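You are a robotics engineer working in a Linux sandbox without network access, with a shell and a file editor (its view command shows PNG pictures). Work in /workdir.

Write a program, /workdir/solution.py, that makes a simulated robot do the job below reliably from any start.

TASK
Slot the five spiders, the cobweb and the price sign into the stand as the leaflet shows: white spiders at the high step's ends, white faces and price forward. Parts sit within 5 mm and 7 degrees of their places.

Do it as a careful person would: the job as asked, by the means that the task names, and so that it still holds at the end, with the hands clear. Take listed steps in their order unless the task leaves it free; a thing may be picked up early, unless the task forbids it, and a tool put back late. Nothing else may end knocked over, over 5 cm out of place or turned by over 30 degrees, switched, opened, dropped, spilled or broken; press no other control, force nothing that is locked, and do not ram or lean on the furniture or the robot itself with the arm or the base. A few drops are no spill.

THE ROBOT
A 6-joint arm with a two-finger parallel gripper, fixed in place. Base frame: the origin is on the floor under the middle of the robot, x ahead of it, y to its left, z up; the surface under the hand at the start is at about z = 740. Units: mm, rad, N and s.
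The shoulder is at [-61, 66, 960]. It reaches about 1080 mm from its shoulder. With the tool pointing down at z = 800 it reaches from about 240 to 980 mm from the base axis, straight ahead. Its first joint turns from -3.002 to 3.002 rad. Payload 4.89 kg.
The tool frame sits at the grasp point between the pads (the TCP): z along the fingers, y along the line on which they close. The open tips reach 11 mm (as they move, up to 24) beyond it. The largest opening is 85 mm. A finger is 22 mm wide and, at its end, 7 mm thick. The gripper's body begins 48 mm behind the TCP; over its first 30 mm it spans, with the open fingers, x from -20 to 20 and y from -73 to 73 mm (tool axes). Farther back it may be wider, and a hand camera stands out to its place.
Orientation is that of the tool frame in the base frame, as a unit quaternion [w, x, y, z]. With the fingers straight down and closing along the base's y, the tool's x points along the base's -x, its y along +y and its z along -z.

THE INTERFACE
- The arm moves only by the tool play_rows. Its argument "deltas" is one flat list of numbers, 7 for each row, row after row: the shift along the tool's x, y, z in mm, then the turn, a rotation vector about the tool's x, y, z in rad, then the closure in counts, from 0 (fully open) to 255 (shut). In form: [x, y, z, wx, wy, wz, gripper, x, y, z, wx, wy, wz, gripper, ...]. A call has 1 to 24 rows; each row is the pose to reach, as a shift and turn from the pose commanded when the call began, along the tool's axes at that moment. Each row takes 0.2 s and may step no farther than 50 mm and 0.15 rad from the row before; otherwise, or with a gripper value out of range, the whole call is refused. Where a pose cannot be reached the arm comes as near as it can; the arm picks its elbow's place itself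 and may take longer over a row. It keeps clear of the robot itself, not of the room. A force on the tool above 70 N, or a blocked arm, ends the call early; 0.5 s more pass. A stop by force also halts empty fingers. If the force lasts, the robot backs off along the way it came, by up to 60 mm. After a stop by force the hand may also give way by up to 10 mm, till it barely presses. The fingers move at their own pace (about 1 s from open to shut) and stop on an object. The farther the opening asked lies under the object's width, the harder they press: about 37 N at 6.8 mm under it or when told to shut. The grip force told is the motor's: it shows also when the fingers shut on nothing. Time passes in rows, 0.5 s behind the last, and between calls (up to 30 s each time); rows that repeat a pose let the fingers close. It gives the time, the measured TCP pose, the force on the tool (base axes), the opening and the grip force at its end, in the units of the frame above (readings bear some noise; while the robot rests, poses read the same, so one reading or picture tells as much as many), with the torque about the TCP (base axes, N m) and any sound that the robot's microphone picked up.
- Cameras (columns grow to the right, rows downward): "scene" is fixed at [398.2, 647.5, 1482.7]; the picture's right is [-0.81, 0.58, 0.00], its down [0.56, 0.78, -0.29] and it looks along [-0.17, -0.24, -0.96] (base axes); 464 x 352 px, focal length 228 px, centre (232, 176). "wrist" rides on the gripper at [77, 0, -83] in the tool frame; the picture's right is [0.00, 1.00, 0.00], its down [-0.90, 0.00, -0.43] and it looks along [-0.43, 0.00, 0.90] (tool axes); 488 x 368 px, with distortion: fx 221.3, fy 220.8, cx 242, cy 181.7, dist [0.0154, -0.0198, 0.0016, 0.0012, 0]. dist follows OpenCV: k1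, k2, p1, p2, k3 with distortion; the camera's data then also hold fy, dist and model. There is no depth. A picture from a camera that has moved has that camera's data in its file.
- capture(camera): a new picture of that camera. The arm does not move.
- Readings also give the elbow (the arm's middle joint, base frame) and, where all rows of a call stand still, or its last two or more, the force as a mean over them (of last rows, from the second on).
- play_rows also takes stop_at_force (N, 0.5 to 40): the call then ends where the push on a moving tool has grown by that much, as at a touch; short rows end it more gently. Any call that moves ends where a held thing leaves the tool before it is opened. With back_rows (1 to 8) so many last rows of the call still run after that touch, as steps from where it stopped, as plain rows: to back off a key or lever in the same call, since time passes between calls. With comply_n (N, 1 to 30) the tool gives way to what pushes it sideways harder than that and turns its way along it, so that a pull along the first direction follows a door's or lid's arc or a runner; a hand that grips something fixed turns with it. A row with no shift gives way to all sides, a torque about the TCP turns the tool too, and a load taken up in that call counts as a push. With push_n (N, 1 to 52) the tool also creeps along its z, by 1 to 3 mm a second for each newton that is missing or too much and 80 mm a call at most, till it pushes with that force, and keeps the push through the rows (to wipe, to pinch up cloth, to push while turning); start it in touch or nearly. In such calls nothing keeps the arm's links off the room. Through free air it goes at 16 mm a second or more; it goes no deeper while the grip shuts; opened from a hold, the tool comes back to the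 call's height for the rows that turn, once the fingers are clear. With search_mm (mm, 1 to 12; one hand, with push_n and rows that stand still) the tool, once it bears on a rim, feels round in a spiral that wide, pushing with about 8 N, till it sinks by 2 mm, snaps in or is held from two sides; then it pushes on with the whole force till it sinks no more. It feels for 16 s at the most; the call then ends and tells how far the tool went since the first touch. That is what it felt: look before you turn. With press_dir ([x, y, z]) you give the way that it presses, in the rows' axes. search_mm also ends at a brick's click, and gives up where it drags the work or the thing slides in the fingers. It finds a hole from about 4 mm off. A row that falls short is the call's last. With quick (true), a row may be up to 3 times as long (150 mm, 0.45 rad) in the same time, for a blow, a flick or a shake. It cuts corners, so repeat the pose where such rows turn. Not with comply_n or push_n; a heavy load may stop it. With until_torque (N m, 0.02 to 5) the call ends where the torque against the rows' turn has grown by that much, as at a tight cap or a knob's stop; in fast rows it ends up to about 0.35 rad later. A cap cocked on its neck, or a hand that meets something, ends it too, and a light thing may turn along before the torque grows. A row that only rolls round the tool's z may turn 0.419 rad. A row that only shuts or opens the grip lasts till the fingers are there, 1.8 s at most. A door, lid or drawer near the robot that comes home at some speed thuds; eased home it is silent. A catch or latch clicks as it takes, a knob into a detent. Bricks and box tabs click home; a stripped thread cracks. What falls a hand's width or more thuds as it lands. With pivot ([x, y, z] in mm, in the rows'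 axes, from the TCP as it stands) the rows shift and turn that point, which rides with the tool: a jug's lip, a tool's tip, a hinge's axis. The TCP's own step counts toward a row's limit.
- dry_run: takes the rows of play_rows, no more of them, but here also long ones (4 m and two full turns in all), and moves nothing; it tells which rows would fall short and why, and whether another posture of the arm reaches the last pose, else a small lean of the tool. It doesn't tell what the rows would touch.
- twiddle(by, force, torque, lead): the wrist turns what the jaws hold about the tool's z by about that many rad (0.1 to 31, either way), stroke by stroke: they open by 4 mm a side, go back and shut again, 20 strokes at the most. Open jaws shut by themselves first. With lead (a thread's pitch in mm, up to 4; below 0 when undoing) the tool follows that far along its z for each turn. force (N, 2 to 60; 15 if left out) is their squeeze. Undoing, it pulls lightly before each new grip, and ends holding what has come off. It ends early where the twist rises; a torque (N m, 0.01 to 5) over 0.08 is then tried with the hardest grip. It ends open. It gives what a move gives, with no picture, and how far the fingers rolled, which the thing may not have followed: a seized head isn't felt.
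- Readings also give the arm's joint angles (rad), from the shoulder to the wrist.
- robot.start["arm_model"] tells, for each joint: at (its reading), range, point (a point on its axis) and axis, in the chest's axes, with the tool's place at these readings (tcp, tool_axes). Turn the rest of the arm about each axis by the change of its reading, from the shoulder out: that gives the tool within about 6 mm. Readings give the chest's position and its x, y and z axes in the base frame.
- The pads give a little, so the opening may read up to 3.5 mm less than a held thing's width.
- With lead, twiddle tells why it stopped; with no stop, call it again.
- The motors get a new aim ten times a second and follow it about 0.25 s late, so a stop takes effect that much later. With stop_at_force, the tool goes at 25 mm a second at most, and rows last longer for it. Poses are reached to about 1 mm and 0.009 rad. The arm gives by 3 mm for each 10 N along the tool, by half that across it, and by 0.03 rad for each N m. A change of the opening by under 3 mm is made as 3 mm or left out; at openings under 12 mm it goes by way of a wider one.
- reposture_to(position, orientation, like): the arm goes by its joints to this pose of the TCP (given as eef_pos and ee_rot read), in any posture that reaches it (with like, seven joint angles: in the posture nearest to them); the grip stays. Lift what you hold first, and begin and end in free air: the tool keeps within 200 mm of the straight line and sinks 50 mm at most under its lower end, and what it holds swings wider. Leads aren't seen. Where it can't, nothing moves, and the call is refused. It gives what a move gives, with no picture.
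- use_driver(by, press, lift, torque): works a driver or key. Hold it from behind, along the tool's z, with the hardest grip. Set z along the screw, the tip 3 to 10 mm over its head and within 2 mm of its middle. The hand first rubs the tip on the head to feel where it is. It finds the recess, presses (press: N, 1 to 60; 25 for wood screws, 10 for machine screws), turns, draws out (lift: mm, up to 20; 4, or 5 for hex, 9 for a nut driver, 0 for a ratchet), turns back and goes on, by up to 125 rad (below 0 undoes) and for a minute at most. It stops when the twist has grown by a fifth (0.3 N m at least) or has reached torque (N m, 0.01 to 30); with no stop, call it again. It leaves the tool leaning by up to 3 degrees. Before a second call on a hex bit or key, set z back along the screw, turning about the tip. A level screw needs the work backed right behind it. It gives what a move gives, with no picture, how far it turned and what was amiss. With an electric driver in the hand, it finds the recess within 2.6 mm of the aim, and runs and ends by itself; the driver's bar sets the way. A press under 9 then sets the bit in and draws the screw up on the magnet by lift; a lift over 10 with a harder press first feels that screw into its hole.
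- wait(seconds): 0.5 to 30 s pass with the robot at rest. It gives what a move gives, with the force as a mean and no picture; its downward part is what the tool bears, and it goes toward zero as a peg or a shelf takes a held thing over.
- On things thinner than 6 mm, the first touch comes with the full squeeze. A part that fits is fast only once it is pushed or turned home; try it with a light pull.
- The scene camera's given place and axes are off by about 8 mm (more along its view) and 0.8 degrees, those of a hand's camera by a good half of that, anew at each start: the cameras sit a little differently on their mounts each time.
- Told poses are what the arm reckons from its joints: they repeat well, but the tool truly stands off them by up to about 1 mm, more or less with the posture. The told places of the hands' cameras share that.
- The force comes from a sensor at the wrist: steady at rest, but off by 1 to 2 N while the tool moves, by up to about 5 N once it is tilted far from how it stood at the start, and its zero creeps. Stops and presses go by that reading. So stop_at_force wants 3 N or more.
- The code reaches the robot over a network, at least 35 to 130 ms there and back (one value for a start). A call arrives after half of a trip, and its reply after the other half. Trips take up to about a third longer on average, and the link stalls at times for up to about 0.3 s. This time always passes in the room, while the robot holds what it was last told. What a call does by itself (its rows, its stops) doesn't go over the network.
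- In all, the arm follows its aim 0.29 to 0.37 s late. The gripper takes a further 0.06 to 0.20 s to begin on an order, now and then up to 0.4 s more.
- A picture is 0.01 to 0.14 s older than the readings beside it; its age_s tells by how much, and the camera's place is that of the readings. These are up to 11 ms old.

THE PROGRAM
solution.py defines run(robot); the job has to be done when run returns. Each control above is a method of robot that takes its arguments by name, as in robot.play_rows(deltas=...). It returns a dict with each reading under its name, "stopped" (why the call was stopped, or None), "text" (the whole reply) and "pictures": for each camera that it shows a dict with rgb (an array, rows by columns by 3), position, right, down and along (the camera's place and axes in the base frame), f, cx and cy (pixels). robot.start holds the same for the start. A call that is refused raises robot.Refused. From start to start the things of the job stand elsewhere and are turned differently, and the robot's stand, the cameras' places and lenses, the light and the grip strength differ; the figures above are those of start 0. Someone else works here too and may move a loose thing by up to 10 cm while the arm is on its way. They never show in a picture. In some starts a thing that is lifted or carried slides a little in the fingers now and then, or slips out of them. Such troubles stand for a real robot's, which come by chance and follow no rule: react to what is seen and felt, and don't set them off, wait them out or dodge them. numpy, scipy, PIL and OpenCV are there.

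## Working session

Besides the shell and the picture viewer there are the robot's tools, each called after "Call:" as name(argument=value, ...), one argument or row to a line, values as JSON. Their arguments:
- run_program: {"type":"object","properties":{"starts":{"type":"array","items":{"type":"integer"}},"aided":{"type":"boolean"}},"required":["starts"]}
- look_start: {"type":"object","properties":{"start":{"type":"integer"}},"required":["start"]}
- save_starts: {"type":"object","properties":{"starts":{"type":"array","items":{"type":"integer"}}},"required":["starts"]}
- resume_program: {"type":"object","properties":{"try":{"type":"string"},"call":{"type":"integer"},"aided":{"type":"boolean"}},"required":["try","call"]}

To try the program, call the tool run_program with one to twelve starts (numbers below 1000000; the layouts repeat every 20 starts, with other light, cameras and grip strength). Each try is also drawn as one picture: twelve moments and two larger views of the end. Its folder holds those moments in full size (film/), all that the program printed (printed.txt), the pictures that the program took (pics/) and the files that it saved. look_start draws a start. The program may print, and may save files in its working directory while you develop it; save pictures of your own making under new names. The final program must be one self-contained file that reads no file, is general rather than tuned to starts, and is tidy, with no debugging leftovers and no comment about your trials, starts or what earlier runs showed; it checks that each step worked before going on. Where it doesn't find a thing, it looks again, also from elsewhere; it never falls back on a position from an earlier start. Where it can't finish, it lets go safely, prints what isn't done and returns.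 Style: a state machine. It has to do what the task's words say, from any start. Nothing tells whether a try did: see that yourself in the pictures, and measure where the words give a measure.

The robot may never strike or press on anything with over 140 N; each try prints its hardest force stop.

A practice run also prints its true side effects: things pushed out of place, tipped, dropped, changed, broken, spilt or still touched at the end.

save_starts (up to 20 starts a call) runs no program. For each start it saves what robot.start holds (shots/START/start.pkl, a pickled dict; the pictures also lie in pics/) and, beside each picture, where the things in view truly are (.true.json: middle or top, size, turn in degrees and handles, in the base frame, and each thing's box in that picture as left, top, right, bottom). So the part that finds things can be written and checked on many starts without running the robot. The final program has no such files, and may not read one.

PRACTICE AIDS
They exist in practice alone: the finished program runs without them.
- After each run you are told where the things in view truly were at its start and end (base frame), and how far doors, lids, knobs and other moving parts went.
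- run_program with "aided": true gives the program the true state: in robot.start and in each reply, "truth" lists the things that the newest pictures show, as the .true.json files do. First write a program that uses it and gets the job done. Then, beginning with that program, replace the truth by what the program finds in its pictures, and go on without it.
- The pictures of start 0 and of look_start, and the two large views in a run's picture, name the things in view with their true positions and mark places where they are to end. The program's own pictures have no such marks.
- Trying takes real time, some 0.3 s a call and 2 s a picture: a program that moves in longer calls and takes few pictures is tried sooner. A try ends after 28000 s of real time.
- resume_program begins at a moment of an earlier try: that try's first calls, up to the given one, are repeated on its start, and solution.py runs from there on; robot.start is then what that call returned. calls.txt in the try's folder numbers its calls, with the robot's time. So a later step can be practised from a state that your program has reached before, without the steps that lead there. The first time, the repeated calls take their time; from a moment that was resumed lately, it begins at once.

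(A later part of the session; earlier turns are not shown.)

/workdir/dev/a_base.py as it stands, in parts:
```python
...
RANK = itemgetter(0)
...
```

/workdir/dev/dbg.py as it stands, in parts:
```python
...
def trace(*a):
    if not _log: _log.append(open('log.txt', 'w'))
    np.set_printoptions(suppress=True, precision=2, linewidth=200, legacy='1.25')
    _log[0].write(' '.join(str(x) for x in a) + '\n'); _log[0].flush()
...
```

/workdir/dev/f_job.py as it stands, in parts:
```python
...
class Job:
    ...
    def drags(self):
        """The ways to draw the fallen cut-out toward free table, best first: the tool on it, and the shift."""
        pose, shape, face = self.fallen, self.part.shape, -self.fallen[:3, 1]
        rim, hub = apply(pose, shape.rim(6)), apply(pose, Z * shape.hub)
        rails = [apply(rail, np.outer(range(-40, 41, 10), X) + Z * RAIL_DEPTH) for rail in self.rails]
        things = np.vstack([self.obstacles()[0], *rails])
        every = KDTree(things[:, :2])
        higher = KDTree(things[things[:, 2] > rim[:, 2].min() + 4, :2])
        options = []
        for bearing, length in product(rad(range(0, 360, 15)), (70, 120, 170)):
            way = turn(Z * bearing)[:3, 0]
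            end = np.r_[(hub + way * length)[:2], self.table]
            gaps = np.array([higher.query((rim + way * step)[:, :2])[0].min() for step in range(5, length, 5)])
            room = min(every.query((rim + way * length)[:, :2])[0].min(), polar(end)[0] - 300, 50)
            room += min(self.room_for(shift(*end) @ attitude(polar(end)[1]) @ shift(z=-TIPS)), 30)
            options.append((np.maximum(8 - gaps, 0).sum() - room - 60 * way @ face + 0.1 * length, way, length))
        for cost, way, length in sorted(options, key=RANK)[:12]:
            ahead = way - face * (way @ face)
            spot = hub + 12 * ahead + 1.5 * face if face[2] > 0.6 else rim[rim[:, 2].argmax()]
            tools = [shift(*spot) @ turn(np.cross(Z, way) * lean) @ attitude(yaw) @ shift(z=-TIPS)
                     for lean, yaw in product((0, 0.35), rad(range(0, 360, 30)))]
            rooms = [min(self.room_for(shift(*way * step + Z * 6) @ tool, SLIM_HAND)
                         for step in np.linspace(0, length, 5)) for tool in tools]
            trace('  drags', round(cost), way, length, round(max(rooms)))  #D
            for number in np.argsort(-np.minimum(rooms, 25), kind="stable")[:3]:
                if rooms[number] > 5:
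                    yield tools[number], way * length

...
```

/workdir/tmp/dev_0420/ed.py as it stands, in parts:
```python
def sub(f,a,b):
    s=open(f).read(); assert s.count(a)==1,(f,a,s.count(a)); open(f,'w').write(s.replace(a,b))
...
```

```bash
cd /workdir/dev; cat c_shapes.py d_view.py | cut -c1-200
```

```text
# ---------------------------------------------------------------- the things

STEPS = ((-70.0, -10.0, 19.0), (-10.0, 70.0, 64.0))     # front edge, back edge, height
HALF_LENGTH = 205.0
SLOTS = np.array([[0, 53.7, 64], [0, 13.7, 64], [-137.6, 13.7, 64], [137.6, 13.7, 64],
                  [-105, -42.2, 19], [105, -42.2, 19], [0, -42.2, 19]])
MARKS = SLOTS + [[-0.3, -0.1, 0], [0, 0, 0], [0.5, 0.1, 0], [0.4, 0.1, 0],      # where the slots look darkest
                 [-0.3, 0, 0], [0, 0.1, 0], [-0.1, -0.1, 0]]
SLOT_LENGTHS = np.array([37.0] * 6 + [24.5])
SLOT_DEPTH = 9.8
RAIL_DEPTH = 8.0
RAIL_FLOOR = 13.0       # how high above the table a cut-out stands on its board


class Shape:
    """A flat cut-out, drawn from the right half of its outline and of its holes.

    stroke is how wide its solid parts mostly are. But for its tab it looks the same when turned
    about the height hub by a whole turn over sides. waist is a width and its height, where it
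    can be pinched by its edges, with the tool at any of the tilts (in degrees).
    """

    GRAIN = 4           # cells per mm
    LEFT, BOTTOM = -80, -10

    def __init__(self, half_outline, holes, stroke, hub, sides, waist, tilts):
        self.stroke, self.hub, self.waist, self.tilts = stroke, hub, waist, tilts
        self.alike = [shift(z=hub) @ turn(Y * 2 * np.pi * side / sides) @ shift(z=-hub) for side in range(sides)]
        half = np.reshape(half_outline, (-1, 2)).astype(float)
        self.outline = np.vstack([half, half[::-1] * [-1, 1]])
        self.height, self.crown = half[:, 1].max(), half[-1, 1]
        self.mask = np.zeros((190 * self.GRAIN, 160 * self.GRAIN + 1), np.uint8)
        self.fill(self.outline, 1)
        for hole in holes:
            for side in (1, -1):
                self.fill(np.reshape(hole, (-1, 2)) * [side, 1], 0)

    def fill(self, polygon, value):
        corners = np.round((polygon - [self.LEFT, self.BOTTOM]) * self.GRAIN).astype(np.int32)
        cv2.fillPoly(self.mask, [corners], value)

    @lru_cache(maxsize=None)
    def template(self, across, up, blur, bottom=12):
        """Points on and round the face, from bottom up, and how much of the face each shows."""
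        cover = cv2.GaussianBlur(np.float32(self.mask), (0, 0), blur * self.GRAIN / 2,
                                 sigmaY=blur * self.GRAIN)
        away = cv2.distanceTransform(1 - self.mask, cv2.DIST_L2, 3) / self.GRAIN
        x, z = np.meshgrid(np.arange(-(75 // across) * across, 76, across), np.arange(bottom, 175, up))
        cells = np.int32((z - self.BOTTOM) * self.GRAIN), np.int32((x - self.LEFT) * self.GRAIN)
        near = away[cells] < 8
        return np.stack([x, 0 * x - 1.5, z], -1)[near], cover[cells][near]

    @lru_cache(maxsize=None)
    def rim(self, spacing):
        """Evenly spaced points along the outline."""
        loop = np.vstack([self.outline, self.outline[:1]])
        way = np.r_[0, np.cumsum(np.linalg.norm(np.diff(loop, axis=0), axis=1))]
        stops = np.arange(0, way[-1], spacing)
        return np.column_stack([np.interp(stops, way, loop[:, 0]), 0 * stops, np.interp(stops, way, loop[:, 1])])


def web_holes():
    """The cobweb's openings: four rings of them between eight spokes."""
    holes = []
    for angle in np.arange(-2, 3) * np.pi / 4:
        out, side = np.array([np.cos(angle), np.sin(angle)]), np.array([-np.sin(angle), np.cos(angle)])
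        for inner, outer in ((4, 15), (18, 31), (34, 47), (50, 63.5)):
            holes.append([[0, 98.5] + out * r + side * sign * (r * np.tan(np.pi / 8) - 1.6)
                          for r, sign in ((inner, 1), (outer, 1), (outer, -1), (inner, -1))])
    return holes


SPIDER = Shape(
    [17.7, 0, 17.7, 9.5, 22, 9.5, 30, 26, 33, 29, 37, 30.7, 42, 31, 48, 29.5, 53, 26, 57, 21.5,
     60, 20.3, 62.5, 22, 63, 25, 61, 29, 55, 35, 48, 38.5, 42, 39.5, 33, 38, 33, 46, 38, 49,
     45, 50, 52, 48.5, 57, 44.5, 60, 42, 63, 43, 64, 46, 62, 50.5, 56, 56, 47, 58.5, 39, 58,
     31, 55, 30, 63, 38, 68.5, 45, 70, 51, 68.5, 56, 65, 59, 64.3, 61.5, 66.5, 61.5, 70, 57, 75,
     51, 78, 45, 78.7, 36, 76.5, 26, 69.3, 20, 75.5, 23, 82, 28, 87, 34, 89, 39, 87.7, 42, 87.7,
     45, 90, 45, 93, 41, 96.5, 34, 98, 27, 96, 20, 90, 15, 83, 12.5, 78.5, 6, 79.5, 0, 80],
    [[2, 55, 5, 63, 13, 66, 20, 63, 24, 55, 21, 48, 15, 44, 13.5, 50, 9, 52.5, 4, 49],
     [0, 21.5, 9, 23, 16, 28, 19.5, 36.5, 0, 34]],
    stroke=30, hub=50, sides=1, waist=(66, 42.8), tilts=(45, 37, 53, 30, 60, -60, 120, -120, -135))
COBWEB = Shape([17.7, 0, 17.7, 9.8, 20, 10, 12, 19, 27.5, 32, 66.5, 71, 66.5, 126, 27.5, 165],
               web_holes(), stroke=8, hub=98.5, sides=8, waist=(40, 4),
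               tilts=(60, -60, 72, -72, 90, -90, 105, -105, 120, -120, -135))
SIGN = Shape([11.5, 0, 11.5, 9, 23, 9, 27.2, 10.8, 29, 15, 29, 51, 27.2, 55.2, 23, 57], [],
             stroke=60, hub=33, sides=2, waist=(58, 35),
             tilts=(45, 37, 53, 30, 60, -60, 72, -72, 90, -90, 120, -120, -135))
SHAPES = {"cobweb": COBWEB, "brown spider": SPIDER, "white spider": SPIDER, "price sign": SIGN}


# ---------------------------------------------------------------- pictures


def ramp(value, low, high):
    return np.clip((value - low) / (high - low), 0, 1).astype(np.float32)


class View:
    """One picture with its camera. mount is how the camera sits off its told place."""

    def __init__(self, picture, mount=np.eye(4)):
        axes = np.column_stack([picture[key] for key in ("right", "down", "along")])
        self.told = shift(*picture["position"]) @ turn(Rotation.from_matrix(axes).as_rotvec())
        self.mount = mount
        self.focal = np.array([picture["f"], picture.get("fy", picture["f"])])
        self.centre = np.array([picture["cx"], picture["cy"]])
        self.dist = np.array(picture.get("dist", np.zeros(5)), float)
        rgb = picture["rgb"].astype(np.float32) + 8
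        chroma = np.log(rgb / rgb[..., 1:2])
        grey = (np.abs(chroma).max(2) < 0.2) & (rgb[..., 1] > 60) & (rgb.max(2) < 255)
        self.rgb = rgb / np.exp(np.median(chroma[grey], 0)) if grey.any() else rgb
        soft = cv2.GaussianBlur(self.rgb, (0, 0), 0.7)
        self.light = soft[..., 1]
        self.red, self.blue = np.log(soft[..., 0] / self.light), np.log(soft[..., 2] / self.light)
        self.purple = ramp(np.minimum(2 * self.red, self.blue), 0.15, 0.35)
        self.marks = self.slot_marks()

    @property
    def pose(self):
        return self.told @ self.mount

    def project(self, points):
        local = apply(inv(self.pose), points)
        flat = np.clip(local[..., :2] / np.maximum(local[..., 2:], 1.0), -2, 2)
        x, y = flat[..., 0], flat[..., 1]
        r = x * x + y * y
        k1, k2, p1, p2, k3 = self.dist
        gain = 1 + r * (k1 + r * (k2 + r * k3))
        bent = np.stack([x * gain + 2 * p1 * x * y + p2 * (r + 2 * x * x),
                         y * gain + 2 * p2 * x * y + p1 * (r + 2 * y * y)], -1)
        return bent * self.focal + self.centre

    def rays(self, pixels):
        flat = ((np.reshape(pixels, (-1, 1, 2)) - self.centre) / self.focal).astype(float)
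        flat = cv2.undistortPoints(flat, np.eye(3), self.dist).reshape(-1, 2)
        return np.column_stack([flat, np.ones(len(flat))]) @ self.pose[:3, :3].T

    def on_level(self, pixels, height):
        eye, rays = self.pose[:3, 3], self.rays(pixels)
        return eye + rays * ((height - eye[2]) / rays[:, 2:])

    def sample(self, layer, points):
        """A layer's values where these points show; 0 outside the picture."""
        u, v = np.moveaxis(self.project(points), -1, 0)
        return map_coordinates(layer, [v, u], order=1)

    def slot_marks(self):
        """Pixels and darkness of each dark mark that lies within purple."""
        blue = self.rgb[..., 2]
        dark = 1 - blue / cv2.morphologyEx(blue, cv2.MORPH_CLOSE, np.ones((13, 13)))
        count, labels, stats, _ = cv2.connectedComponentsWithStats(np.uint8(dark > 0.3))
        marks = []
        for label in range(1, count):
            left, top, width, height, area = stats[label]
            box = np.s_[top - 4:top + height + 4, left - 4:left + width + 4]
            if not 10 <= area <= 900 or labels[box].shape != (height + 8, width + 8):
                continue
            mark = np.uint8(labels[box] == label)
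            near, far = (cv2.dilate(mark, np.ones((size, size))) > 0 for size in (3, 7))
            if (self.purple[box][far & ~near] > 0.35).mean() > 0.95:
                v, u = np.nonzero(near)
                marks.append((np.column_stack([u + left - 4, v + top - 4]),
                              np.maximum(dark[box][near] - 0.08, 0)))
        return marks

    def measure_mark(self, mark, height):
        """Middle, direction and length of a mark on a level."""
        pixels, darkness = mark
        points = self.on_level(pixels, height)
        weights = darkness * apply(inv(self.pose), points)[:, 2] ** 3
        middle = np.average(points, 0, weights)
        spread, axes = np.linalg.eigh(np.cov(points[:, :2].T, aweights=weights, ddof=0))
        length = np.sqrt(12 * (spread[1] - spread[0]) + 9)
        return middle, np.arctan2(axes[1, 1], axes[0, 1]), length


# ---------------------------------------------------------------- finding the stand


def step_points(inset, spacing):
    """Points on the steps' tops."""
    return np.array([[x, y, z] for front, back, z in STEPS
                     for x in np.linspace(inset - HALF_LENGTH, HALF_LENGTH - inset, spacing)
                     for y in np.linspace(front + inset, back - inset, 5)])


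def stand_agreement(view, stand):
    """Purple on the steps' tops counts for a pose, anything grey there against it."""
    grey = ramp(view.light, 60, 90) * ramp(np.abs(view.blue), 0.25, 0.15)
    return view.sample(view.purple - 2 * grey, apply(stand, step_points(4, 30))).mean()


def match_slots(view, stand, reach):
    """Slot number and pixel of each slot that shows within reach of where it should."""
    places, matches = apply(stand, MARKS), []
    for mark in view.marks:
        slot = np.linalg.norm(view.project(places) - mark[0].mean(0), axis=1).argmin()
        middle, direction, length = view.measure_mark(mark, places[slot, 2])
        if (np.linalg.norm(middle - places[slot]) < reach and abs(length - SLOT_LENGTHS[slot]) < 3
                and abs(np.sin(direction - yaw_of(stand))) < 0.15):
            matches.append((slot, view.project(middle)))
    return matches


def guess_stand(view, table):
    """Tries each mark as each slot, and gives the pose that explains the picture best."""
    best, best_score = None, 0.25
    for mark in view.marks:
        for slot, length in zip(SLOTS, SLOT_LENGTHS):
            middle, direction, seen = view.measure_mark(mark, table + slot[2])
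            for yaw in (direction, direction + np.pi) if abs(seen - length) < 4 else ():
                stand = upright(*middle, yaw) @ shift(*-slot)
                score = stand_agreement(view, stand)
                if score > 0.2:
                    score += 0.1 * (len(match_slots(view, stand, 10)) - 1)
                if score > best_score:
                    best, best_score = stand, score
    return best


def edge_turn(view, stand):
    """How far the steps' long outer edges are turned against a pose; None if too little shows."""
    xs, ys = np.meshgrid(np.arange(-190, 191, 5.0), np.arange(-8, 8.1, 0.5), indexing="ij")
    slopes = []
    for edge, outward, height in ((STEPS[0][0], -1, STEPS[0][2]), (STEPS[1][1], 1, STEPS[1][2])):
        points = apply(stand, np.stack([xs, edge + outward * ys, 0 * xs + height], -1))
        purple, light = view.sample(view.purple, points), view.sample(view.light, points)
        good = (purple[:, :4].min(1) > 0.9) & (purple[:, -4:].max(1) < 0.1) & (light[:, -1] > 0)
        if good.sum() > 20:
            slopes.append(siegelslopes(outward * purple[good].sum(1) / 2, xs[good, 0])[0])
    return np.mean(slopes) if slopes else None


def fit_stand(view, stand, slot):
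    """Corrects a pose by the slots that show, to fit best at this one. None if none shows."""
    matches = match_slots(view, stand, 6)
    if not matches:
        return None
    slots = MARKS[[number for number, _ in matches]]
    seen = np.array([view.on_level(pixel, stand[2, 3] + SLOTS[number, 2])[0] for number, pixel in matches])
    if np.ptp(slots[:, 0]) > 90:
        twist = np.polyfit(slots[:, 0], (apply(inv(stand), seen) - slots)[:, 1], 1)[0]
    else:
        twist = edge_turn(view, stand) or 0.0
    stand = stand @ turn(Z * twist)
    weights = 1 / (40 + np.linalg.norm(slots - SLOTS[slot], axis=1))
    return shift(*np.average(seen - apply(stand, slots), 0, weights)) @ stand


def spot_stand(view):
    """Roughly where the largest purple patch of a picture lies; None if there is none."""
    count, labels, stats, _ = cv2.connectedComponentsWithStats(
        cv2.morphologyEx(np.uint8(view.purple > 0.5), cv2.MORPH_CLOSE, np.ones((7, 7))))
    if count < 2:
        return None
    v, u = np.nonzero(labels == 1 + stats[1:, 4].argmax())
    points = view.on_level(np.column_stack([u, v]), TABLE + 45)
    middle, size, _ = cv2.minAreaRect(np.float32(points[:, :2]))
    return np.r_[middle, TABLE] if 150 < max(size) < 550 else None


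def calibrate(views, stand):
    """Fits the camera's mount and the stand's pose to slots seen from many sides.

    Gives both, or None if the pictures do not agree.
    """
    values = np.r_[np.zeros(6), stand[:3, 3], yaw_of(stand)]

    def unpack(values):
        for view in views:
            view.mount = shift(*values[:3]) @ turn(values[3:6])
        return views[0].mount, upright(*values[6:])

    def errors(values):
        places = apply(unpack(values)[1], MARKS)
        misses = [view.project(places[slot]) - pixel for view, slot, pixel in seen]
        return np.r_[np.ravel(misses), values[:3] / 30, values[3:6] * 10, (values[8] - TABLE) / 30]

    for reach in (20, 5, 2):
        stand = unpack(values)[1]
        seen = [(view, *match) for view in views for match in match_slots(view, stand, reach)]
        values = least_squares(errors, values, loss="soft_l1", f_scale=0.3, x_scale="jac").x
    trace('cal', len(views), len(seen), np.std(errors(values)).round(2), values.tolist())  #D
    agreed = len({id(view) for view, _, _ in seen}) == len(views) > 3 and len(seen) > 2.4 * len(views)
    return unpack(values) if agreed else None
```

```bash
cd /workdir/dev; cat e_parts.py; cat dbg.py; cat mk.sh res.sh final.sh st.sh rs.sh
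```

```text
# ---------------------------------------------------------------- finding the cut-outs

LIKE_ENOUGH = {"cobweb": 0.45, "brown spider": 0.55, "white spider": 0.55, "price sign": 0.7}
SURE = {"cobweb": 0.42, "brown spider": 0.6, "white spider": 0.6, "price sign": 0.8}
FOUND = {"cobweb": 0.48, "brown spider": 0.58, "white spider": 0.58, "price sign": 0.65}    # after a fall


def face_layer(view, kind):
    """The picture as one number that is high on this kind's face."""
    red, _, blue = np.moveaxis(view.rgb, -1, 0)
    return blue if kind == "white spider" else red - blue


def likeness(values, cover):
    values, cover = values - values.mean(), cover - cover.mean()
    return values @ cover / (np.linalg.norm(cover) * np.sqrt(values @ values + 9 * len(values)))


def face_value(view, layer, kind, pose):
    """A layer's usual value on the face of a cut-out at pose."""
    points, cover = SHAPES[kind].template(2, 2, 1.5)
    return np.median(view.sample(layer, apply(pose, points[cover > 0.85 * cover.max()])))


def telling_layer(view, kind, pose):
    """The mix of a picture's colours that best tells the face at pose from what is round it."""
    tints = view.red / 0.12, view.blue / 0.15, np.log(view.light) / 0.7
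    unlike = sum((tint - face_value(view, tint, kind, pose)) ** 2 for tint in tints)
    layers = np.array([100 / (1 + unlike), *np.moveaxis(view.rgb, -1, 0)], np.float32)
    points, cover = SHAPES[kind].template(2, 2, 1.5)
    values = np.array([view.sample(layer, apply(pose, points)) for layer in layers])
    spread = np.cov(values, cover)
    mix = np.linalg.solve(spread[:4, :4] + 20 * np.eye(4), spread[:4, 4])
    return np.tensordot(mix / (np.linalg.norm(mix) + 1e-9), layers, 1)


def face_tints(views, kind, pose):
    """How red and how blue the face at pose is, in the picture that faces it best."""
    view = min(views, key=lambda view: apply(inv(pose), view.pose[:3, 3])[1])
    return (face_value(view, layer, kind, pose) for layer in (view.red, view.blue))


def right_colour(views, kind, pose):
    red, blue = face_tints(views, kind, pose)
    return {"cobweb": blue < -0.08 and red < 0.45, "white spider": abs(blue) < 0.3 and red < 0.15,
            "brown spider": blue < -0.3 and 0.15 < red < 0.6, "price sign": blue < -0.5 and red < 0.3}[kind]


def agreement(sights, kind, pose, blur):
    """How well a cut-out at pose fits these sights, each a view and a layer of its picture."""
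    points, cover = SHAPES[kind].template(2, 2, blur, 12 if pose[2, 2] > 0.97 else -6)     # rails hide the tab
    points = apply(pose, points)
    eyes = np.array([view.pose[:3, 3] for view, _ in sights]) - points.mean(0)
    facing = np.maximum(-eyes @ pose[:3, 1] / np.linalg.norm(eyes, axis=1), 0.2)
    return np.average([likeness(view.sample(layer, points), cover) for view, layer in sights], weights=facing)


def fit_part(sights, kind, pose, free, level=0.0):
    """Shifts and turns a cut-out, about these of its six axes at a level, till it fits the sights."""
    scale, pivot = np.array([1, 1, 1, 0.015, 0.015, 0.015]), shift(z=level)
    for blur in (3.0, 1.5):
        soft = [(view, cv2.GaussianBlur(layer, (0, 0), blur / 3)) for view, layer in sights]

        def moved(values):
            six = np.zeros(6)
            six[list(free)] = values
            return pose @ pivot @ shift(*six[:3]) @ turn((six * scale)[3:]) @ inv(pivot)

        def cost(values):
            return 2e-4 * values @ values - agreement(soft, kind, moved(values), blur)

        simplex = np.vstack([np.zeros(len(free)), np.eye(len(free)) * blur / 2])
        best = minimize(cost, simplex[0], method="Nelder-Mead",
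                        options={"initial_simplex": simplex, "xatol": 0.03, "fatol": 1e-3})
        pose = moved(best.x)
    return pose, -best.fun


def refit_part(views, kind, pose, free, level=0.0):
    """Fits a cut-out that is already near pose by the colour that its face has there."""
    for _ in range(2):
        pose, score = fit_part([(view, telling_layer(view, kind, pose)) for view in views], kind, pose, free, level)
    return pose, score


def rail_yaw(view, pose):
    """Which way the empty rails run, round a cut-out that stands alone on its board."""
    x, y = np.meshgrid(np.arange(-34, 35, 2.0), np.arange(-40, 140, 0.4))
    grid, layer = np.stack([x, y, 0 * x + RAIL_DEPTH], -1), np.log(view.rgb[..., 2])
    yaws = yaw_of(pose) + rad(np.arange(-4, 4, 0.1))
    edges = [np.diff(view.sample(layer, apply(upright(*pose[:3, 3], yaw), grid)), axis=0) for yaw in yaws]
    sharpness = (np.clip(edges, -0.15, 0.15).mean(2) ** 2).sum(1)
    return yaws[uniform_filter1d(sharpness, 5).argmax()]


def fit_groove(view, mouth):
    """Corrects the pose of empty rails' mouth by their dark groove and front. None if these do not show."""
    xs, ys = np.arange(-70, 70.1, 2.0), np.arange(-40, 40.1, 0.25)
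    grid = np.stack([*np.meshgrid(xs, ys, indexing="ij"), np.zeros((len(xs), len(ys)))], -1)
    layer, best = np.log(view.rgb.mean(2)), (0.3, None)
    for twist in rad(np.arange(-8, 8.1, 0.5)):
        pose = mouth @ turn(Z * twist)
        light = uniform_filter1d(view.sample(layer, apply(pose, grid)), 8, axis=1)
        far, near, front = (np.roll(light, round(-4 * y), 1) for y in (4, -4, -9.5))
        match = np.tanh(np.minimum(far, near) - light) + 0.4 * np.tanh(2 * (near - front))
        match = uniform_filter1d(match, 39, axis=0, mode="constant")[:, 42:-42]
        i, j = np.unravel_index(match.argmax(), match.shape)
        best = max(best, (match[i, j], pose @ shift(xs[i], ys[j + 42])), key=RANK)
    trace('  groove', round(best[0], 2), np.zeros(6) if best[1] is None else six(inv(mouth) @ best[1]))  #D
    return best[1]


def scan_parts(view, kind, middle, reach, lean=0.0, roll=0.0, cell=2.5):
    """Slides a cut-out on its edge, leant back and rolled aside by so much, over a square round middle.

    Gives the best poses.
    """
    points, cover = SHAPES[kind].template(5, 5 if kind == "cobweb" else 7, 3.0)
    leant = turn(X * -lean) @ turn(Y * roll)
    leant[2, 3] = -apply(leant, SHAPES[kind].outline[:, [0, 0, 1]] * [1, 0, 1])[:, 2].min()
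    points = apply(leant, points)
    points[:, 2] = points[:, 2].round()
    cover = (cover - cover.mean()) / np.linalg.norm(cover - cover.mean())
    count, border = 2 * int(reach / cell), int(np.hypot(*points.T[:2]).max() / cell) + 2
    line = (np.arange(count + 2 * border) - count / 2 - border) * cell
    ground = np.stack([*np.meshgrid(line, line, indexing="ij"), np.zeros((len(line),) * 2)], -1) + middle
    layer = cv2.GaussianBlur(face_layer(view, kind), (0, 0), 0.8)
    levels = {z: view.sample(layer, ground + Z * z) for z in set(points[:, 2])}
    squares = {z: level * level for z, level in levels.items()}
    ground = ground[border:-border, border:-border]
    to_eye = view.pose[:3, 3] - ground
    best, best_yaw = np.zeros((2, count, count))
    for yaw in rad(np.arange(0, 360, 4)):
        facing = -to_eye @ (turn(Z * yaw) @ leant)[:3, 1] > (0.15 + 0.6 * lean) * to_eye[..., 2]
        if facing.mean() < 0.05:
            continue
        total, square, match = np.zeros((3, count, count), np.float32)
        steps = np.round(apply(turn(Z * yaw), points)[:, :2] / cell).astype(int) + border
        for (i, j), z, weight in zip(steps, points[:, 2], cover):
            window = np.s_[i:i + count, j:j + count]
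            total += levels[z][window]
            square += squares[z][window]
            match += weight * levels[z][window]
        score = facing * match / np.sqrt(np.abs(square - total ** 2 / len(cover)) + 25 * len(cover))
        best_yaw[score > best] = yaw
        best = np.maximum(best, score)
    peaks = np.argwhere((best == cv2.dilate(best, np.ones((11, 11)))) & (best > 0.25))
    peaks = sorted(map(tuple, peaks), key=lambda peak: -best[peak])[:8]
    return [upright(*ground[peak], best_yaw[peak]) @ leant for peak in peaks]


def find_parts(view, middle, reach, kinds):
    """The standing cut-outs that a picture shows round middle: score, kind and pose of each."""
    found = []
    for kind in kinds:
        for guess in scan_parts(view, kind, middle, reach):
            pose, score = fit_part([(view, face_layer(view, kind))], kind, guess, (0, 1, 5))
            if score > LIKE_ENOUGH[kind] and right_colour([view], kind, pose):
                found.append((score, kind, pose))
    return found


def lying(toward, tilt, spin):
    """A cut-out laid on its back, spun round, and tilted about a level axis."""
    return turn(turn(Z * toward)[:3, 0] * tilt) @ turn(Z * spin) @ turn(X * -np.pi / 2)


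def scan_fallen(view, layer, shape, middle, reach, cell=3.0):
    """Slides a cut-out, turned and tilted every way, over a square round middle.

    Gives the best poses of its middle, with the face that shows as its front.
    """
    line = np.arange(-reach - 90, reach + 90, cell)
    x, y = np.meshgrid(line, line)
    image = view.sample(layer, np.stack([x, y, 0 * x], -1) + middle)
    image += 6 * (-1) ** np.indices(image.shape).sum(0)     # keeps plain ground from matching
    mask = cv2.GaussianBlur(np.float32(shape.mask), (0, 0), 1.5 * shape.GRAIN)
    centre = np.array([-shape.LEFT, shape.height / 2 - shape.BOTTOM]) * shape.GRAIN
    ray = (middle - view.pose[:3, 3]) / (middle - view.pose[:3, 3])[2]
    found = []
    spins = rad(np.arange(0, 360 / len(shape.alike), 12))
    for tilt, count, base in ((0, 1, 0), (0, 1, 20), (0, 1, 64), (12, 6, 5), (27, 8, 5), (45, 10, 10), (62, 12, 10)):
        above = view.pose[2, 3] - middle[2]
        scale = above / (above - base - np.sin(rad(tilt)) * shape.height / 2) / cell
        for toward, spin in product(np.arange(count) * 2 * np.pi / count, spins):
            lie = lying(toward, rad(tilt), spin)
            flat = (lie[:2, [0, 2]] - np.outer(ray[:2], lie[2, [0, 2]])) * scale
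            half = np.int32(np.abs((shape.outline - [0, shape.height / 2]) @ flat.T).max(0) + 3)
            warp = np.column_stack([flat / shape.GRAIN, half - flat @ centre / shape.GRAIN])
            scores = cv2.matchTemplate(image, cv2.warpAffine(mask, warp, 2 * half + 1), cv2.TM_CCOEFF_NORMED)
            _, score, _, corner = cv2.minMaxLoc(scores)
            if abs(np.linalg.det(flat / scale)) > 0.4:
                found.append((score, shift(*middle + np.r_[line[corner + half], 0]) @ lie))
    poses = []
    for _, pose in sorted(found, key=RANK, reverse=True)[:150]:
        if all(np.abs(pose - other)[:3].dot([1, 1, 1, 0.03]).max() > 0.9 for other in poses):
            poses.append(pose)
    return poses[:12]


def strokes(views, shape):
    """Sights that show only what is no wider than a cut-out's strokes: by tint, then by brightness."""
    brush = np.ones((shape.stroke + 1,) * 2)
    for face in ("brown spider", "white spider"):
        layers = [cv2.morphologyEx(face_layer(view, face), cv2.MORPH_TOPHAT, brush) for view in views]
        yield [(view, cv2.GaussianBlur(layer, (0, 0), 1.0)) for view, layer in zip(views, layers)]


def lying_guesses(views, kind, middle, reach):
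    """Score, sights and pose of each way that a cut-out may lie round middle."""
    shape = SHAPES[kind]
    for sights in strokes(views, shape):
        for view, layer in sights:
            for pose in scan_fallen(view, layer, shape, middle, reach):
                ray = (pose - view.pose)[:3, 3] / (pose - view.pose)[2, 3]
                poses = [shift(*ray * height) @ pose @ shift(z=-shape.height / 2) for height in range(0, 115, 6)]
                scores = [agreement(sights, kind, pose, 3.0) for pose in poses]
                yield max(scores), sights, poses[np.argmax(scores)]


def leaning_guesses(views, kind, middle, reach):
    """Score, sights and pose of each way that a cut-out may lean steeply round middle."""
    sights = [(view, cv2.GaussianBlur(face_layer(view, kind), (0, 0), 1.0)) for view in views]
    ways = [*product(range(8, 57, 4), [0]), *product((0, 16), (-45, -30, -15, 15, 30, 45))]
    for view, (lean, roll) in product(views, rad(ways)):
        for pose in scan_parts(view, kind, middle + Z * RAIL_FLOOR, reach / 2, lean, roll)[:3]:
            yield agreement(sights, kind, pose, 3.0), sights, pose


def crossings(layer):
    """The two pixels of a picture where the most bright lines cross."""
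    arms = []
    for angle in rad(np.arange(0, 360, 5)):
        brush = np.zeros((41, 41), np.float32)
        u, v = np.int32(np.round(20 + np.outer([np.cos(angle), np.sin(angle)], np.arange(4, 20, 0.5))))
        np.add.at(brush, (v, u), 1 / len(u))
        arms.append(cv2.filter2D(layer, -1, brush))
    lines = np.minimum(arms[:36], arms[36:])
    ridges = lines - (np.roll(lines, 3, 0) + np.roll(lines, -3, 0)) / 2
    ridges *= lines == maximum_filter1d(lines, 5, axis=0, mode="wrap")
    score = np.sort(ridges, axis=0)[-4:-1].sum(0)
    v, u = np.nonzero(score == cv2.dilate(score, np.ones((25, 25))))
    return np.column_stack([u, v])[np.argsort(-score[v, u])[:2]]


def web_guesses(views, table):
    """Score, sights and pose of each way that the cobweb may lie or lean, wherever its hub shows."""
    points, cover = COBWEB.template(5, 5, 2.5)
    inner = np.linalg.norm(points - Z * COBWEB.hub, axis=1) < 56
    points, cover = points[inner] - Z * COBWEB.hub, cover[inner] - cover[inner].mean()
    lies = [lying(toward, tilt, spin) for tilt, spin in rad([*product(range(0, 91, 10), np.arange(0, 45, 7.5))])
            for toward in np.linspace(0, 2 * np.pi, int(36 * np.sin(tilt)) + 1, endpoint=False)]
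    turned = np.array([apply(lie, points) for lie in lies])
    for view, layer in chain(*strokes(views, COBWEB)):
        for pixel in crossings(layer):
            hubs = np.vstack([view.on_level(pixel, table + height) for height in range(2, 120, 14)])
            values = np.array([view.sample(layer, turned + hub) for hub in hubs])
            scores = values @ cover / np.linalg.norm(cover) / np.sqrt(len(cover) * (values.var(-1) + 9))
            hub, lie = np.unravel_index(scores.argmax(), scores.shape)
            yield scores.max(), [(view, layer)], shift(*hubs[hub]) @ lies[lie] @ shift(z=-COBWEB.hub)


def refit_fallen(views, kind, pose):
    """Fits a fallen cut-out that is already near pose, whichever way its tab points."""
    sights = [(view, telling_layer(view, kind, pose)) for view in views]
    pose = max((pose @ alike for alike in SHAPES[kind].alike), key=lambda pose: agreement(sights, kind, pose, 3.0))
    return refit_part(views, kind, pose, range(6), SHAPES[kind].hub)


def find_fallen(views, kind, middle, reach, others):
    """Score and pose of a cut-out lying or leaning round middle, other than those at known poses."""
    shape, best = SHAPES[kind], (0.0, None)

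    def possible(pose):
        red, blue = face_tints(views, kind, pose)
        apart = all(np.linalg.norm(apply(pose - other, Z * shape.hub)) > 15 for other in others)
        return apart and red < 0.55 and blue < 0.2      # neither orange cloth nor the stand

    scans = [scan(views, kind, middle, reach) for scan in (lying_guesses, leaning_guesses)]
    for guesses in [web_guesses(views, middle[2])] if shape is COBWEB else scans:
        ranked = sorted(guesses, key=RANK, reverse=True)
        for _, sights, pose in islice((guess for guess in ranked if possible(guess[2])), 8):
            pose, _ = fit_part(sights, kind, pose, range(6), shape.hub)
            pose, score = refit_fallen([view for view, _ in sights], kind, pose)
            trace('    cand', round(_, 2), round(score, 2), apply(pose, Z * shape.hub), np.degrees(np.arccos(-pose[2, 1])).round())  #D
            if score > best[0] and possible(pose):
                best = score, pose
            if best[0] > 0.8:
                return best
    return best


def measure_held(view, shape, pose, reach):
    """How far a held cut-out, seen edge-on over purple, lies off a pose, along its x.

    It shows as a dark band, and the band's end tells. None if no clear end is within reach.
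    """
    eye = apply(inv(pose), view.pose[:3, 3])
    side = -np.sign((pose[:3, 0] @ view.pose[:3, 1]))       # the picture's top is at this side

    def bearings(points):
        return np.arctan2(side * (points[:, 0] - eye[0]), eye[2] - points[:, 2])

    rim = shape.rim(0.25)
    end = rim[bearings(rim).argmax()]
    distance = np.hypot(*(end - eye)[::2])
    angles = bearings(rim).max() + np.arange(-reach, reach, 0.2) / distance
    ys = np.arange(-10, 10.1, 0.2)
    fan = np.column_stack([eye[0] + side * distance * np.sin(angles), 0 * angles,
                           eye[2] - distance * np.cos(angles)])
    points = apply(pose, fan[:, None] + ys[:, None] * Y)
    blue, purple = view.sample(view.rgb[..., 2], points), view.sample(view.purple, points)
    dark = np.clip(1 - blue / np.maximum(grey_closing(blue, (1, 45), mode="nearest"), 1), 0, 1)
    column = len(ys) // 2
    along = dark[:, column - 4:column + 5].mean(1)
    last = np.cumsum(along - 0.3).argmax()
    if not 30 <= last < len(along) - 20:
        return None
    core = blue[last - 15:last + 15, column - 4:column + 5].mean(1)
    inside, outside = core[:5].mean(), core[-5:].mean()
    if inside > 0.6 * outside or purple[last + 14, column] < 0.5:
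        return None
    angle = np.interp(last - 15.5 + ((outside - core) / (outside - inside)).sum(), range(len(angles)), angles)
    return side * (side * (eye[0] - rim[:, 0]) + np.tan(angle) * (eye[2] - rim[:, 2])).min()




import pickle
_log = []
_n = [0]
def trace(*a):
    if not _log: _log.append(open('log.txt', 'w'))
    np.set_printoptions(suppress=True, precision=2, linewidth=200, legacy='1.25')
    _log[0].write(' '.join(str(x) for x in a) + '\n'); _log[0].flush()
def six(r): return np.r_[r[:3, 3], np.degrees(Rotation.from_matrix(r[:3, :3]).as_rotvec())]
_T = {}
def picture(self):
    self.follow([self.pose])
    r = self.robot.capture(camera="wrist"); _T['pic'] = r['pictures']['wrist']; _T['truth'] = r.get('truth')
    return _T['pic']
Arm.picture = picture
def keep(job, view):
    _n[0] += 1
    d = dict(pic=_T['pic'], truth=_T['truth'], mount=job.mount, stand=job.stand, tool=job.arm.pose, grip=job.grip, slot=job.slot, placed=dict(job.placed), kind=job.part and job.part.kind, part=job.part and job.part.pose, holding=job.arm.holding, loose=[(p.kind, p.pose) for p in job.loose])
    pickle.dump(d, open('v%03d.pkl' % _n[0], 'wb')); trace('  [v%03d]' % _n[0])
_KIND = {'brown display spider': 'brown spider', 'white display spider': 'white spider', 'cobweb cutout': 'cobweb', 'price sign': 'price sign'}
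def truth(job, kind, pose, fresh=False):
    c = [t for t in _T.get('truth') or [] if _KIND.get(t['name']) == kind]
    if not c: return ''
    mid = pose @ shift(z=SHAPES[kind].height / 2 + 0.5)
    t = min(c, key=lambda t: np.linalg.norm(t['centre'] - mid[:3, 3]))
    return 'T %s yaw %.1f tilt %s h %s' % (apply(inv(mid), t['centre']).round(1), np.degrees(wrap(rad(t['yaw']) - yaw_of(pose))), t['tilt'], t['foot_top_z'][1] - t['foot_top_z'][0])


import base64
def snap(job, state):
    d = {k: v for k, v in job.__dict__.items() if k not in ('robot', 'arm')}
    def plain(v):
        if isinstance(v, Part): return ('PART', id(v), dict((k, x) for k, x in v.__dict__.items() if k != 'shape'))
        if isinstance(v, list): return [plain(x) for x in v]
        return v
    d = {k: plain(v) for k, v in d.items()}
    pickle.dump((d, state.__name__, job.arm.jaws), open('s%03d.pkl' % _calls[0], 'wb'))
    trace('>', state.__name__, job.slot, 't', job.arm.reading['clock'], 'call', _calls[0])
_calls = [0]
class _Counting:
    def __init__(self, robot): self.r = robot
    def __getattr__(self, name):
        v = getattr(self.r, name)
        if name in ('play_rows', 'dry_run', 'capture', 'wait', 'reposture_to'):
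            def f(**k):
                _calls[0] += 1
                return v(**k)
            return f
        return v
_RESUME = None
def run(robot):
    job = Job(_Counting(robot))
    if _RESUME:
        _calls[0] = _RESUME[0]
        d, name, job.arm.jaws = pickle.loads(base64.b64decode(_RESUME[1]))
        made = {}
        def live(v):
            if isinstance(v, tuple) and len(v) == 3 and isinstance(v[0], str) and v[0] == 'PART':
                if v[1] not in made:
                    made[v[1]] = Part(v[2]['kind'], v[2]['pose']); made[v[1]].__dict__.update(v[2])
                return made[v[1]]
            if isinstance(v, list): return [live(x) for x in v]
            return v
        job.arm.shut = job.arm.jaws == SHUT
        job.__dict__.update({k: live(v) for k, v in d.items()})
        job.visits = Counter(job.visits)
        job.arm.reading = robot.wait(seconds=0.5) if 'eef_pos' not in robot.start else robot.start
        _T['state'] = getattr(job, name); job.run()
    else:
        job.run()
cd /workdir/dev
cat a_base.py b_arm.py c_shapes.py d_view.py e_parts.py f_job.py dbg.py $1 > ../solution.py
python -c "import ast;ast.parse(open('../solution.py').read())"
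# usage: res.sh run_folder call [extra files]
cd /workdir/dev
python -c "
import base64,sys
print('_RESUME = (%d, %r)' % (int('$2'), base64.b64encode(open('../runs/$1/s%03d.pkl' % int('$2'),'rb').read()).decode()))" > /tmp/res.py
sh mk.sh "/tmp/res.py $3 $4"
cd /workdir/dev
cat a_base.py b_arm.py c_shapes.py d_view.py e_parts.py f_job.py | grep -v '#D$' > ../solution.py
python -m pyflakes ../solution.py 2>/dev/null; python -c "import ast;ast.parse(open('../solution.py').read())"; wc ../solution.py
cd /workdir; for d in runs/$1_start*; do echo == $d; grep -h 'DROP\|FELL\|SKIP\|TROUBLE\|return_to_rest\|GRASP\|!!' $d/log.txt | uniq | cut -c1-${W:-200} | head -${N:-12}; echo -n 'early: '; grep 'feel early' $d/log.txt | awk '{printf "%.0f ", $3}' | cut -c1-120; echo -n ' pull: ';  grep '  pull' $d/log.txt | awk '{printf "%.1f ", $2}';  echo picks $(grep -c '> carry' $d/log.txt) pecks $(grep -c peck $d/log.txt) placed $(grep -c released $d/log.txt) checks $(grep -c seated $d/log.txt) noroute $(grep -c 'no route' $d/log.txt); done
# short recovery log
cd /workdir/runs; for d in "$@"; do echo "=== $d"; grep 'DROP\|FELL\|SKIP\|TROUBLE\|pinched\|in hand\|!!\|GRASP\|TOP\|propped\|seated\|peck'"$X" $d/log.txt | sed 's/array//g; s/np.float64//g; s/  */ /g; s/from \[.*//; s/moved.*//; s/^ peck.*/p/; s/^ seated \([0-9]\) \([0-9.]*\).*/ seated \1 \2/; s/^ pinched \([0-9.]*\).*/ pinched \1/; s/^ FELL \([0-9.]*\) .*\]))/ FELL \1/; s/^ in hand \(.*\) \[.*\] T\(.*\) h .*/ hand \1\2/;s/| ee_rot.*joint angles/ j/; s/| elbow[^|]*|//; s/| joints allow.*//' | cut -c1-${W:-200} | tr '\n' ';' | sed 's/DROP/\nDROP/g; s/p;/p/g'; echo; done
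```

```bash
cd /workdir/dev; cat ed.py; PYTHONPATH=. python - <<'E'
from ed import *
sub(J,"for cost, way, length in sorted(options, key=RANK)[:12]:","for _, way, length in sorted(options, key=RANK)[:12]:")
sub(J,"trace('  drags', round(cost), way","trace('  drags', round(_), way")
sub('e_parts.py',"(0.3, None)\n    for twist","(0.42, None)\n    for twist")
E
sh final.sh; python lint.py; cd ../runs; grep '^> ' 045_start1004/log.txt | tail -30; grep '^> ' 045_start1000/log.txt | sed -n 15,50p
```

```text
def sub(f,a,b):
    s=open(f).read(); assert s.count(a)==1,(f,a,s.count(a)); open(f,'w').write(s.replace(a,b))
def cut(f,a,b,new):
    s=open(f).read(); assert s.count(a)==1,(f,a,s.count(a)); i=s.index(a); j=s.index(b,i); open(f,'w').write(s[:i]+new+s[j:])
J='f_job.py'
 1730 10687 84795 ../solution.py
UNDEFINED set()
1731 lines
> pinch 6 t 903.1 call 513
> stand_up 6 t 920.3 call 525
> note_drop 6 t 935.2 call 531
> search 6 t 935.2 call 531
> size_up 6 t 957.5 call 544
> take_by_faces 6 t 985.1 call 557
> pinch 6 t 985.1 call 557
> put_off 6 t 985.1 call 557
> back_off 6 t 985.1 call 557
> survey 6 t 987.6 call 559
> search 6 t 1077.6 call 636
> size_up 6 t 1100.8 call 649
> take_by_faces 6 t 1129.0 call 662
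> pinch 6 t 1129.0 call 662
> put_off 6 t 1129.0 call 662
> back_off 6 t 1129.0 call 662
> survey 6 t 1131.4 call 664
> search 6 t 1219.3 call 741
> size_up 6 t 1242.2 call 754
> take_by_faces 6 t 1269.4 call 767
> pinch 6 t 1269.4 call 767
> put_off 6 t 1269.4 call 767
> back_off 6 t 1269.4 call 767
> survey 6 t 1272.2 call 769
> search 6 t 1359.8 call 846
> size_up 6 t 1382.9 call 859
> take_by_faces 6 t 1413.3 call 872
> pinch 6 t 1413.3 call 872
> put_off 6 t 1413.3 call 872
> give_up 6 t 1413.3 call 872
> choose 0 t 164.4 call 88
> sight 1 t 164.4 call 91
> grasp 1 t 175.9 call 96
> draw_out 1 t 186.8 call 101
> carry 1 t 189.6 call 103
> feel 1 t 206.1 call 110
> regrip 1 t 213.8 call 114
> feel_again 1 t 219.1 call 118
> regrip 1 t 221.8 call 121
> feel_again 1 t 228.2 call 125
> feel 1 t 234.5 call 130
> insert 1 t 237.4 call 133
> release 1 t 244.9 call 137
> check 1 t 249.6 call 139
> choose 1 t 254.1 call 143
> sight 2 t 254.1 call 146
> grasp 2 t 264.7 call 151
> draw_out 2 t 275.7 call 156
> carry 2 t 278.5 call 158
> note_drop 2 t 281.8 call 160
> search 2 t 289.0 call 164
> size_up 2 t 310.2 call 177
> take_by_faces 2 t 341.2 call 190
> pinch 2 t 341.2 call 190
> stand_up 2 t 360.2 call 202
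> note_drop 2 t 380.9 call 209
> search 2 t 380.9 call 209
> size_up 2 t 404.0 call 222
> take_by_faces 2 t 435.7 call 235
> pinch 2 t 435.7 call 235
> stand_up 2 t 457.9 call 248
> stand_up 2 t 515.8 call 292
> note_drop 2 t 519.1 call 296
> search 2 t 519.1 call 296
> size_up 2 t 543.1 call 309
> take_by_faces 2 t 574.5 call 322
```

```bash
cd /workdir/dev; sh res.sh 045_start1004 557
```

```text
(no output)
```

Call:
resume_program(
  try="045_start1004",
  call=557,
  aided=true,
)

```text
start 1004: the program ran to its end; ended at 1370 s after 263 calls; force stops 0; side effects: none; picture: runs/046_start1004/film.png
truly, at the start (base frame, mm): stepped display stand middle [395.0, 449.0, 772.0], turned -43.0 degrees; brown display spider middle [54.0, 630.0, 803.0], turned -46.0 degrees; brown display spider middle [532.0, 124.0, 803.0], turned -60.0 degrees; brown display spider middle [635.0, 185.0, 803.0], turned -60.0 degrees; white display spider middle [97.0, 671.0, 803.0], turned -46.0 degrees; white display spider middle [583.0, 154.0, 803.0], turned -60.0 degrees; cobweb cutout middle [139.0, 711.0, 836.0], turned -46.0 degrees; price sign middle [480.0, 93.0, 782.0], turned -60.0 degrees; spider and cobweb board middle [75.0, 650.0, 751.0], turned -46.0 degrees
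truly, at the end (base frame, mm): stepped display stand middle [395.0, 449.0, 772.0], turned -43.0 degrees; brown display spider middle [289.0, 489.0, 799.0], turned -43.0 degrees; brown display spider middle [444.0, 347.0, 799.0], turned -43.0 degrees; brown display spider middle [404.0, 460.0, 844.0], turned -42.0 degrees; white display spider middle [303.0, 553.0, 844.0], turned -43.0 degrees; white display spider middle [506.0, 366.0, 844.0], turned -43.0 degrees; cobweb cutout middle [431.0, 489.0, 877.0], turned -43.0 degrees; price sign middle [366.0, 418.0, 778.0], turned -43.0 degrees; spider and price board middle [558.0, 139.0, 751.0], turned -60.0 degrees; spider leaflet middle [590.0, 656.0, 873.0], turned -35.0 degrees; spider and cobweb board middle [78.0, 648.0, 751.0], turned -49.0 degrees
All seven cut-outs are in their slots.
```

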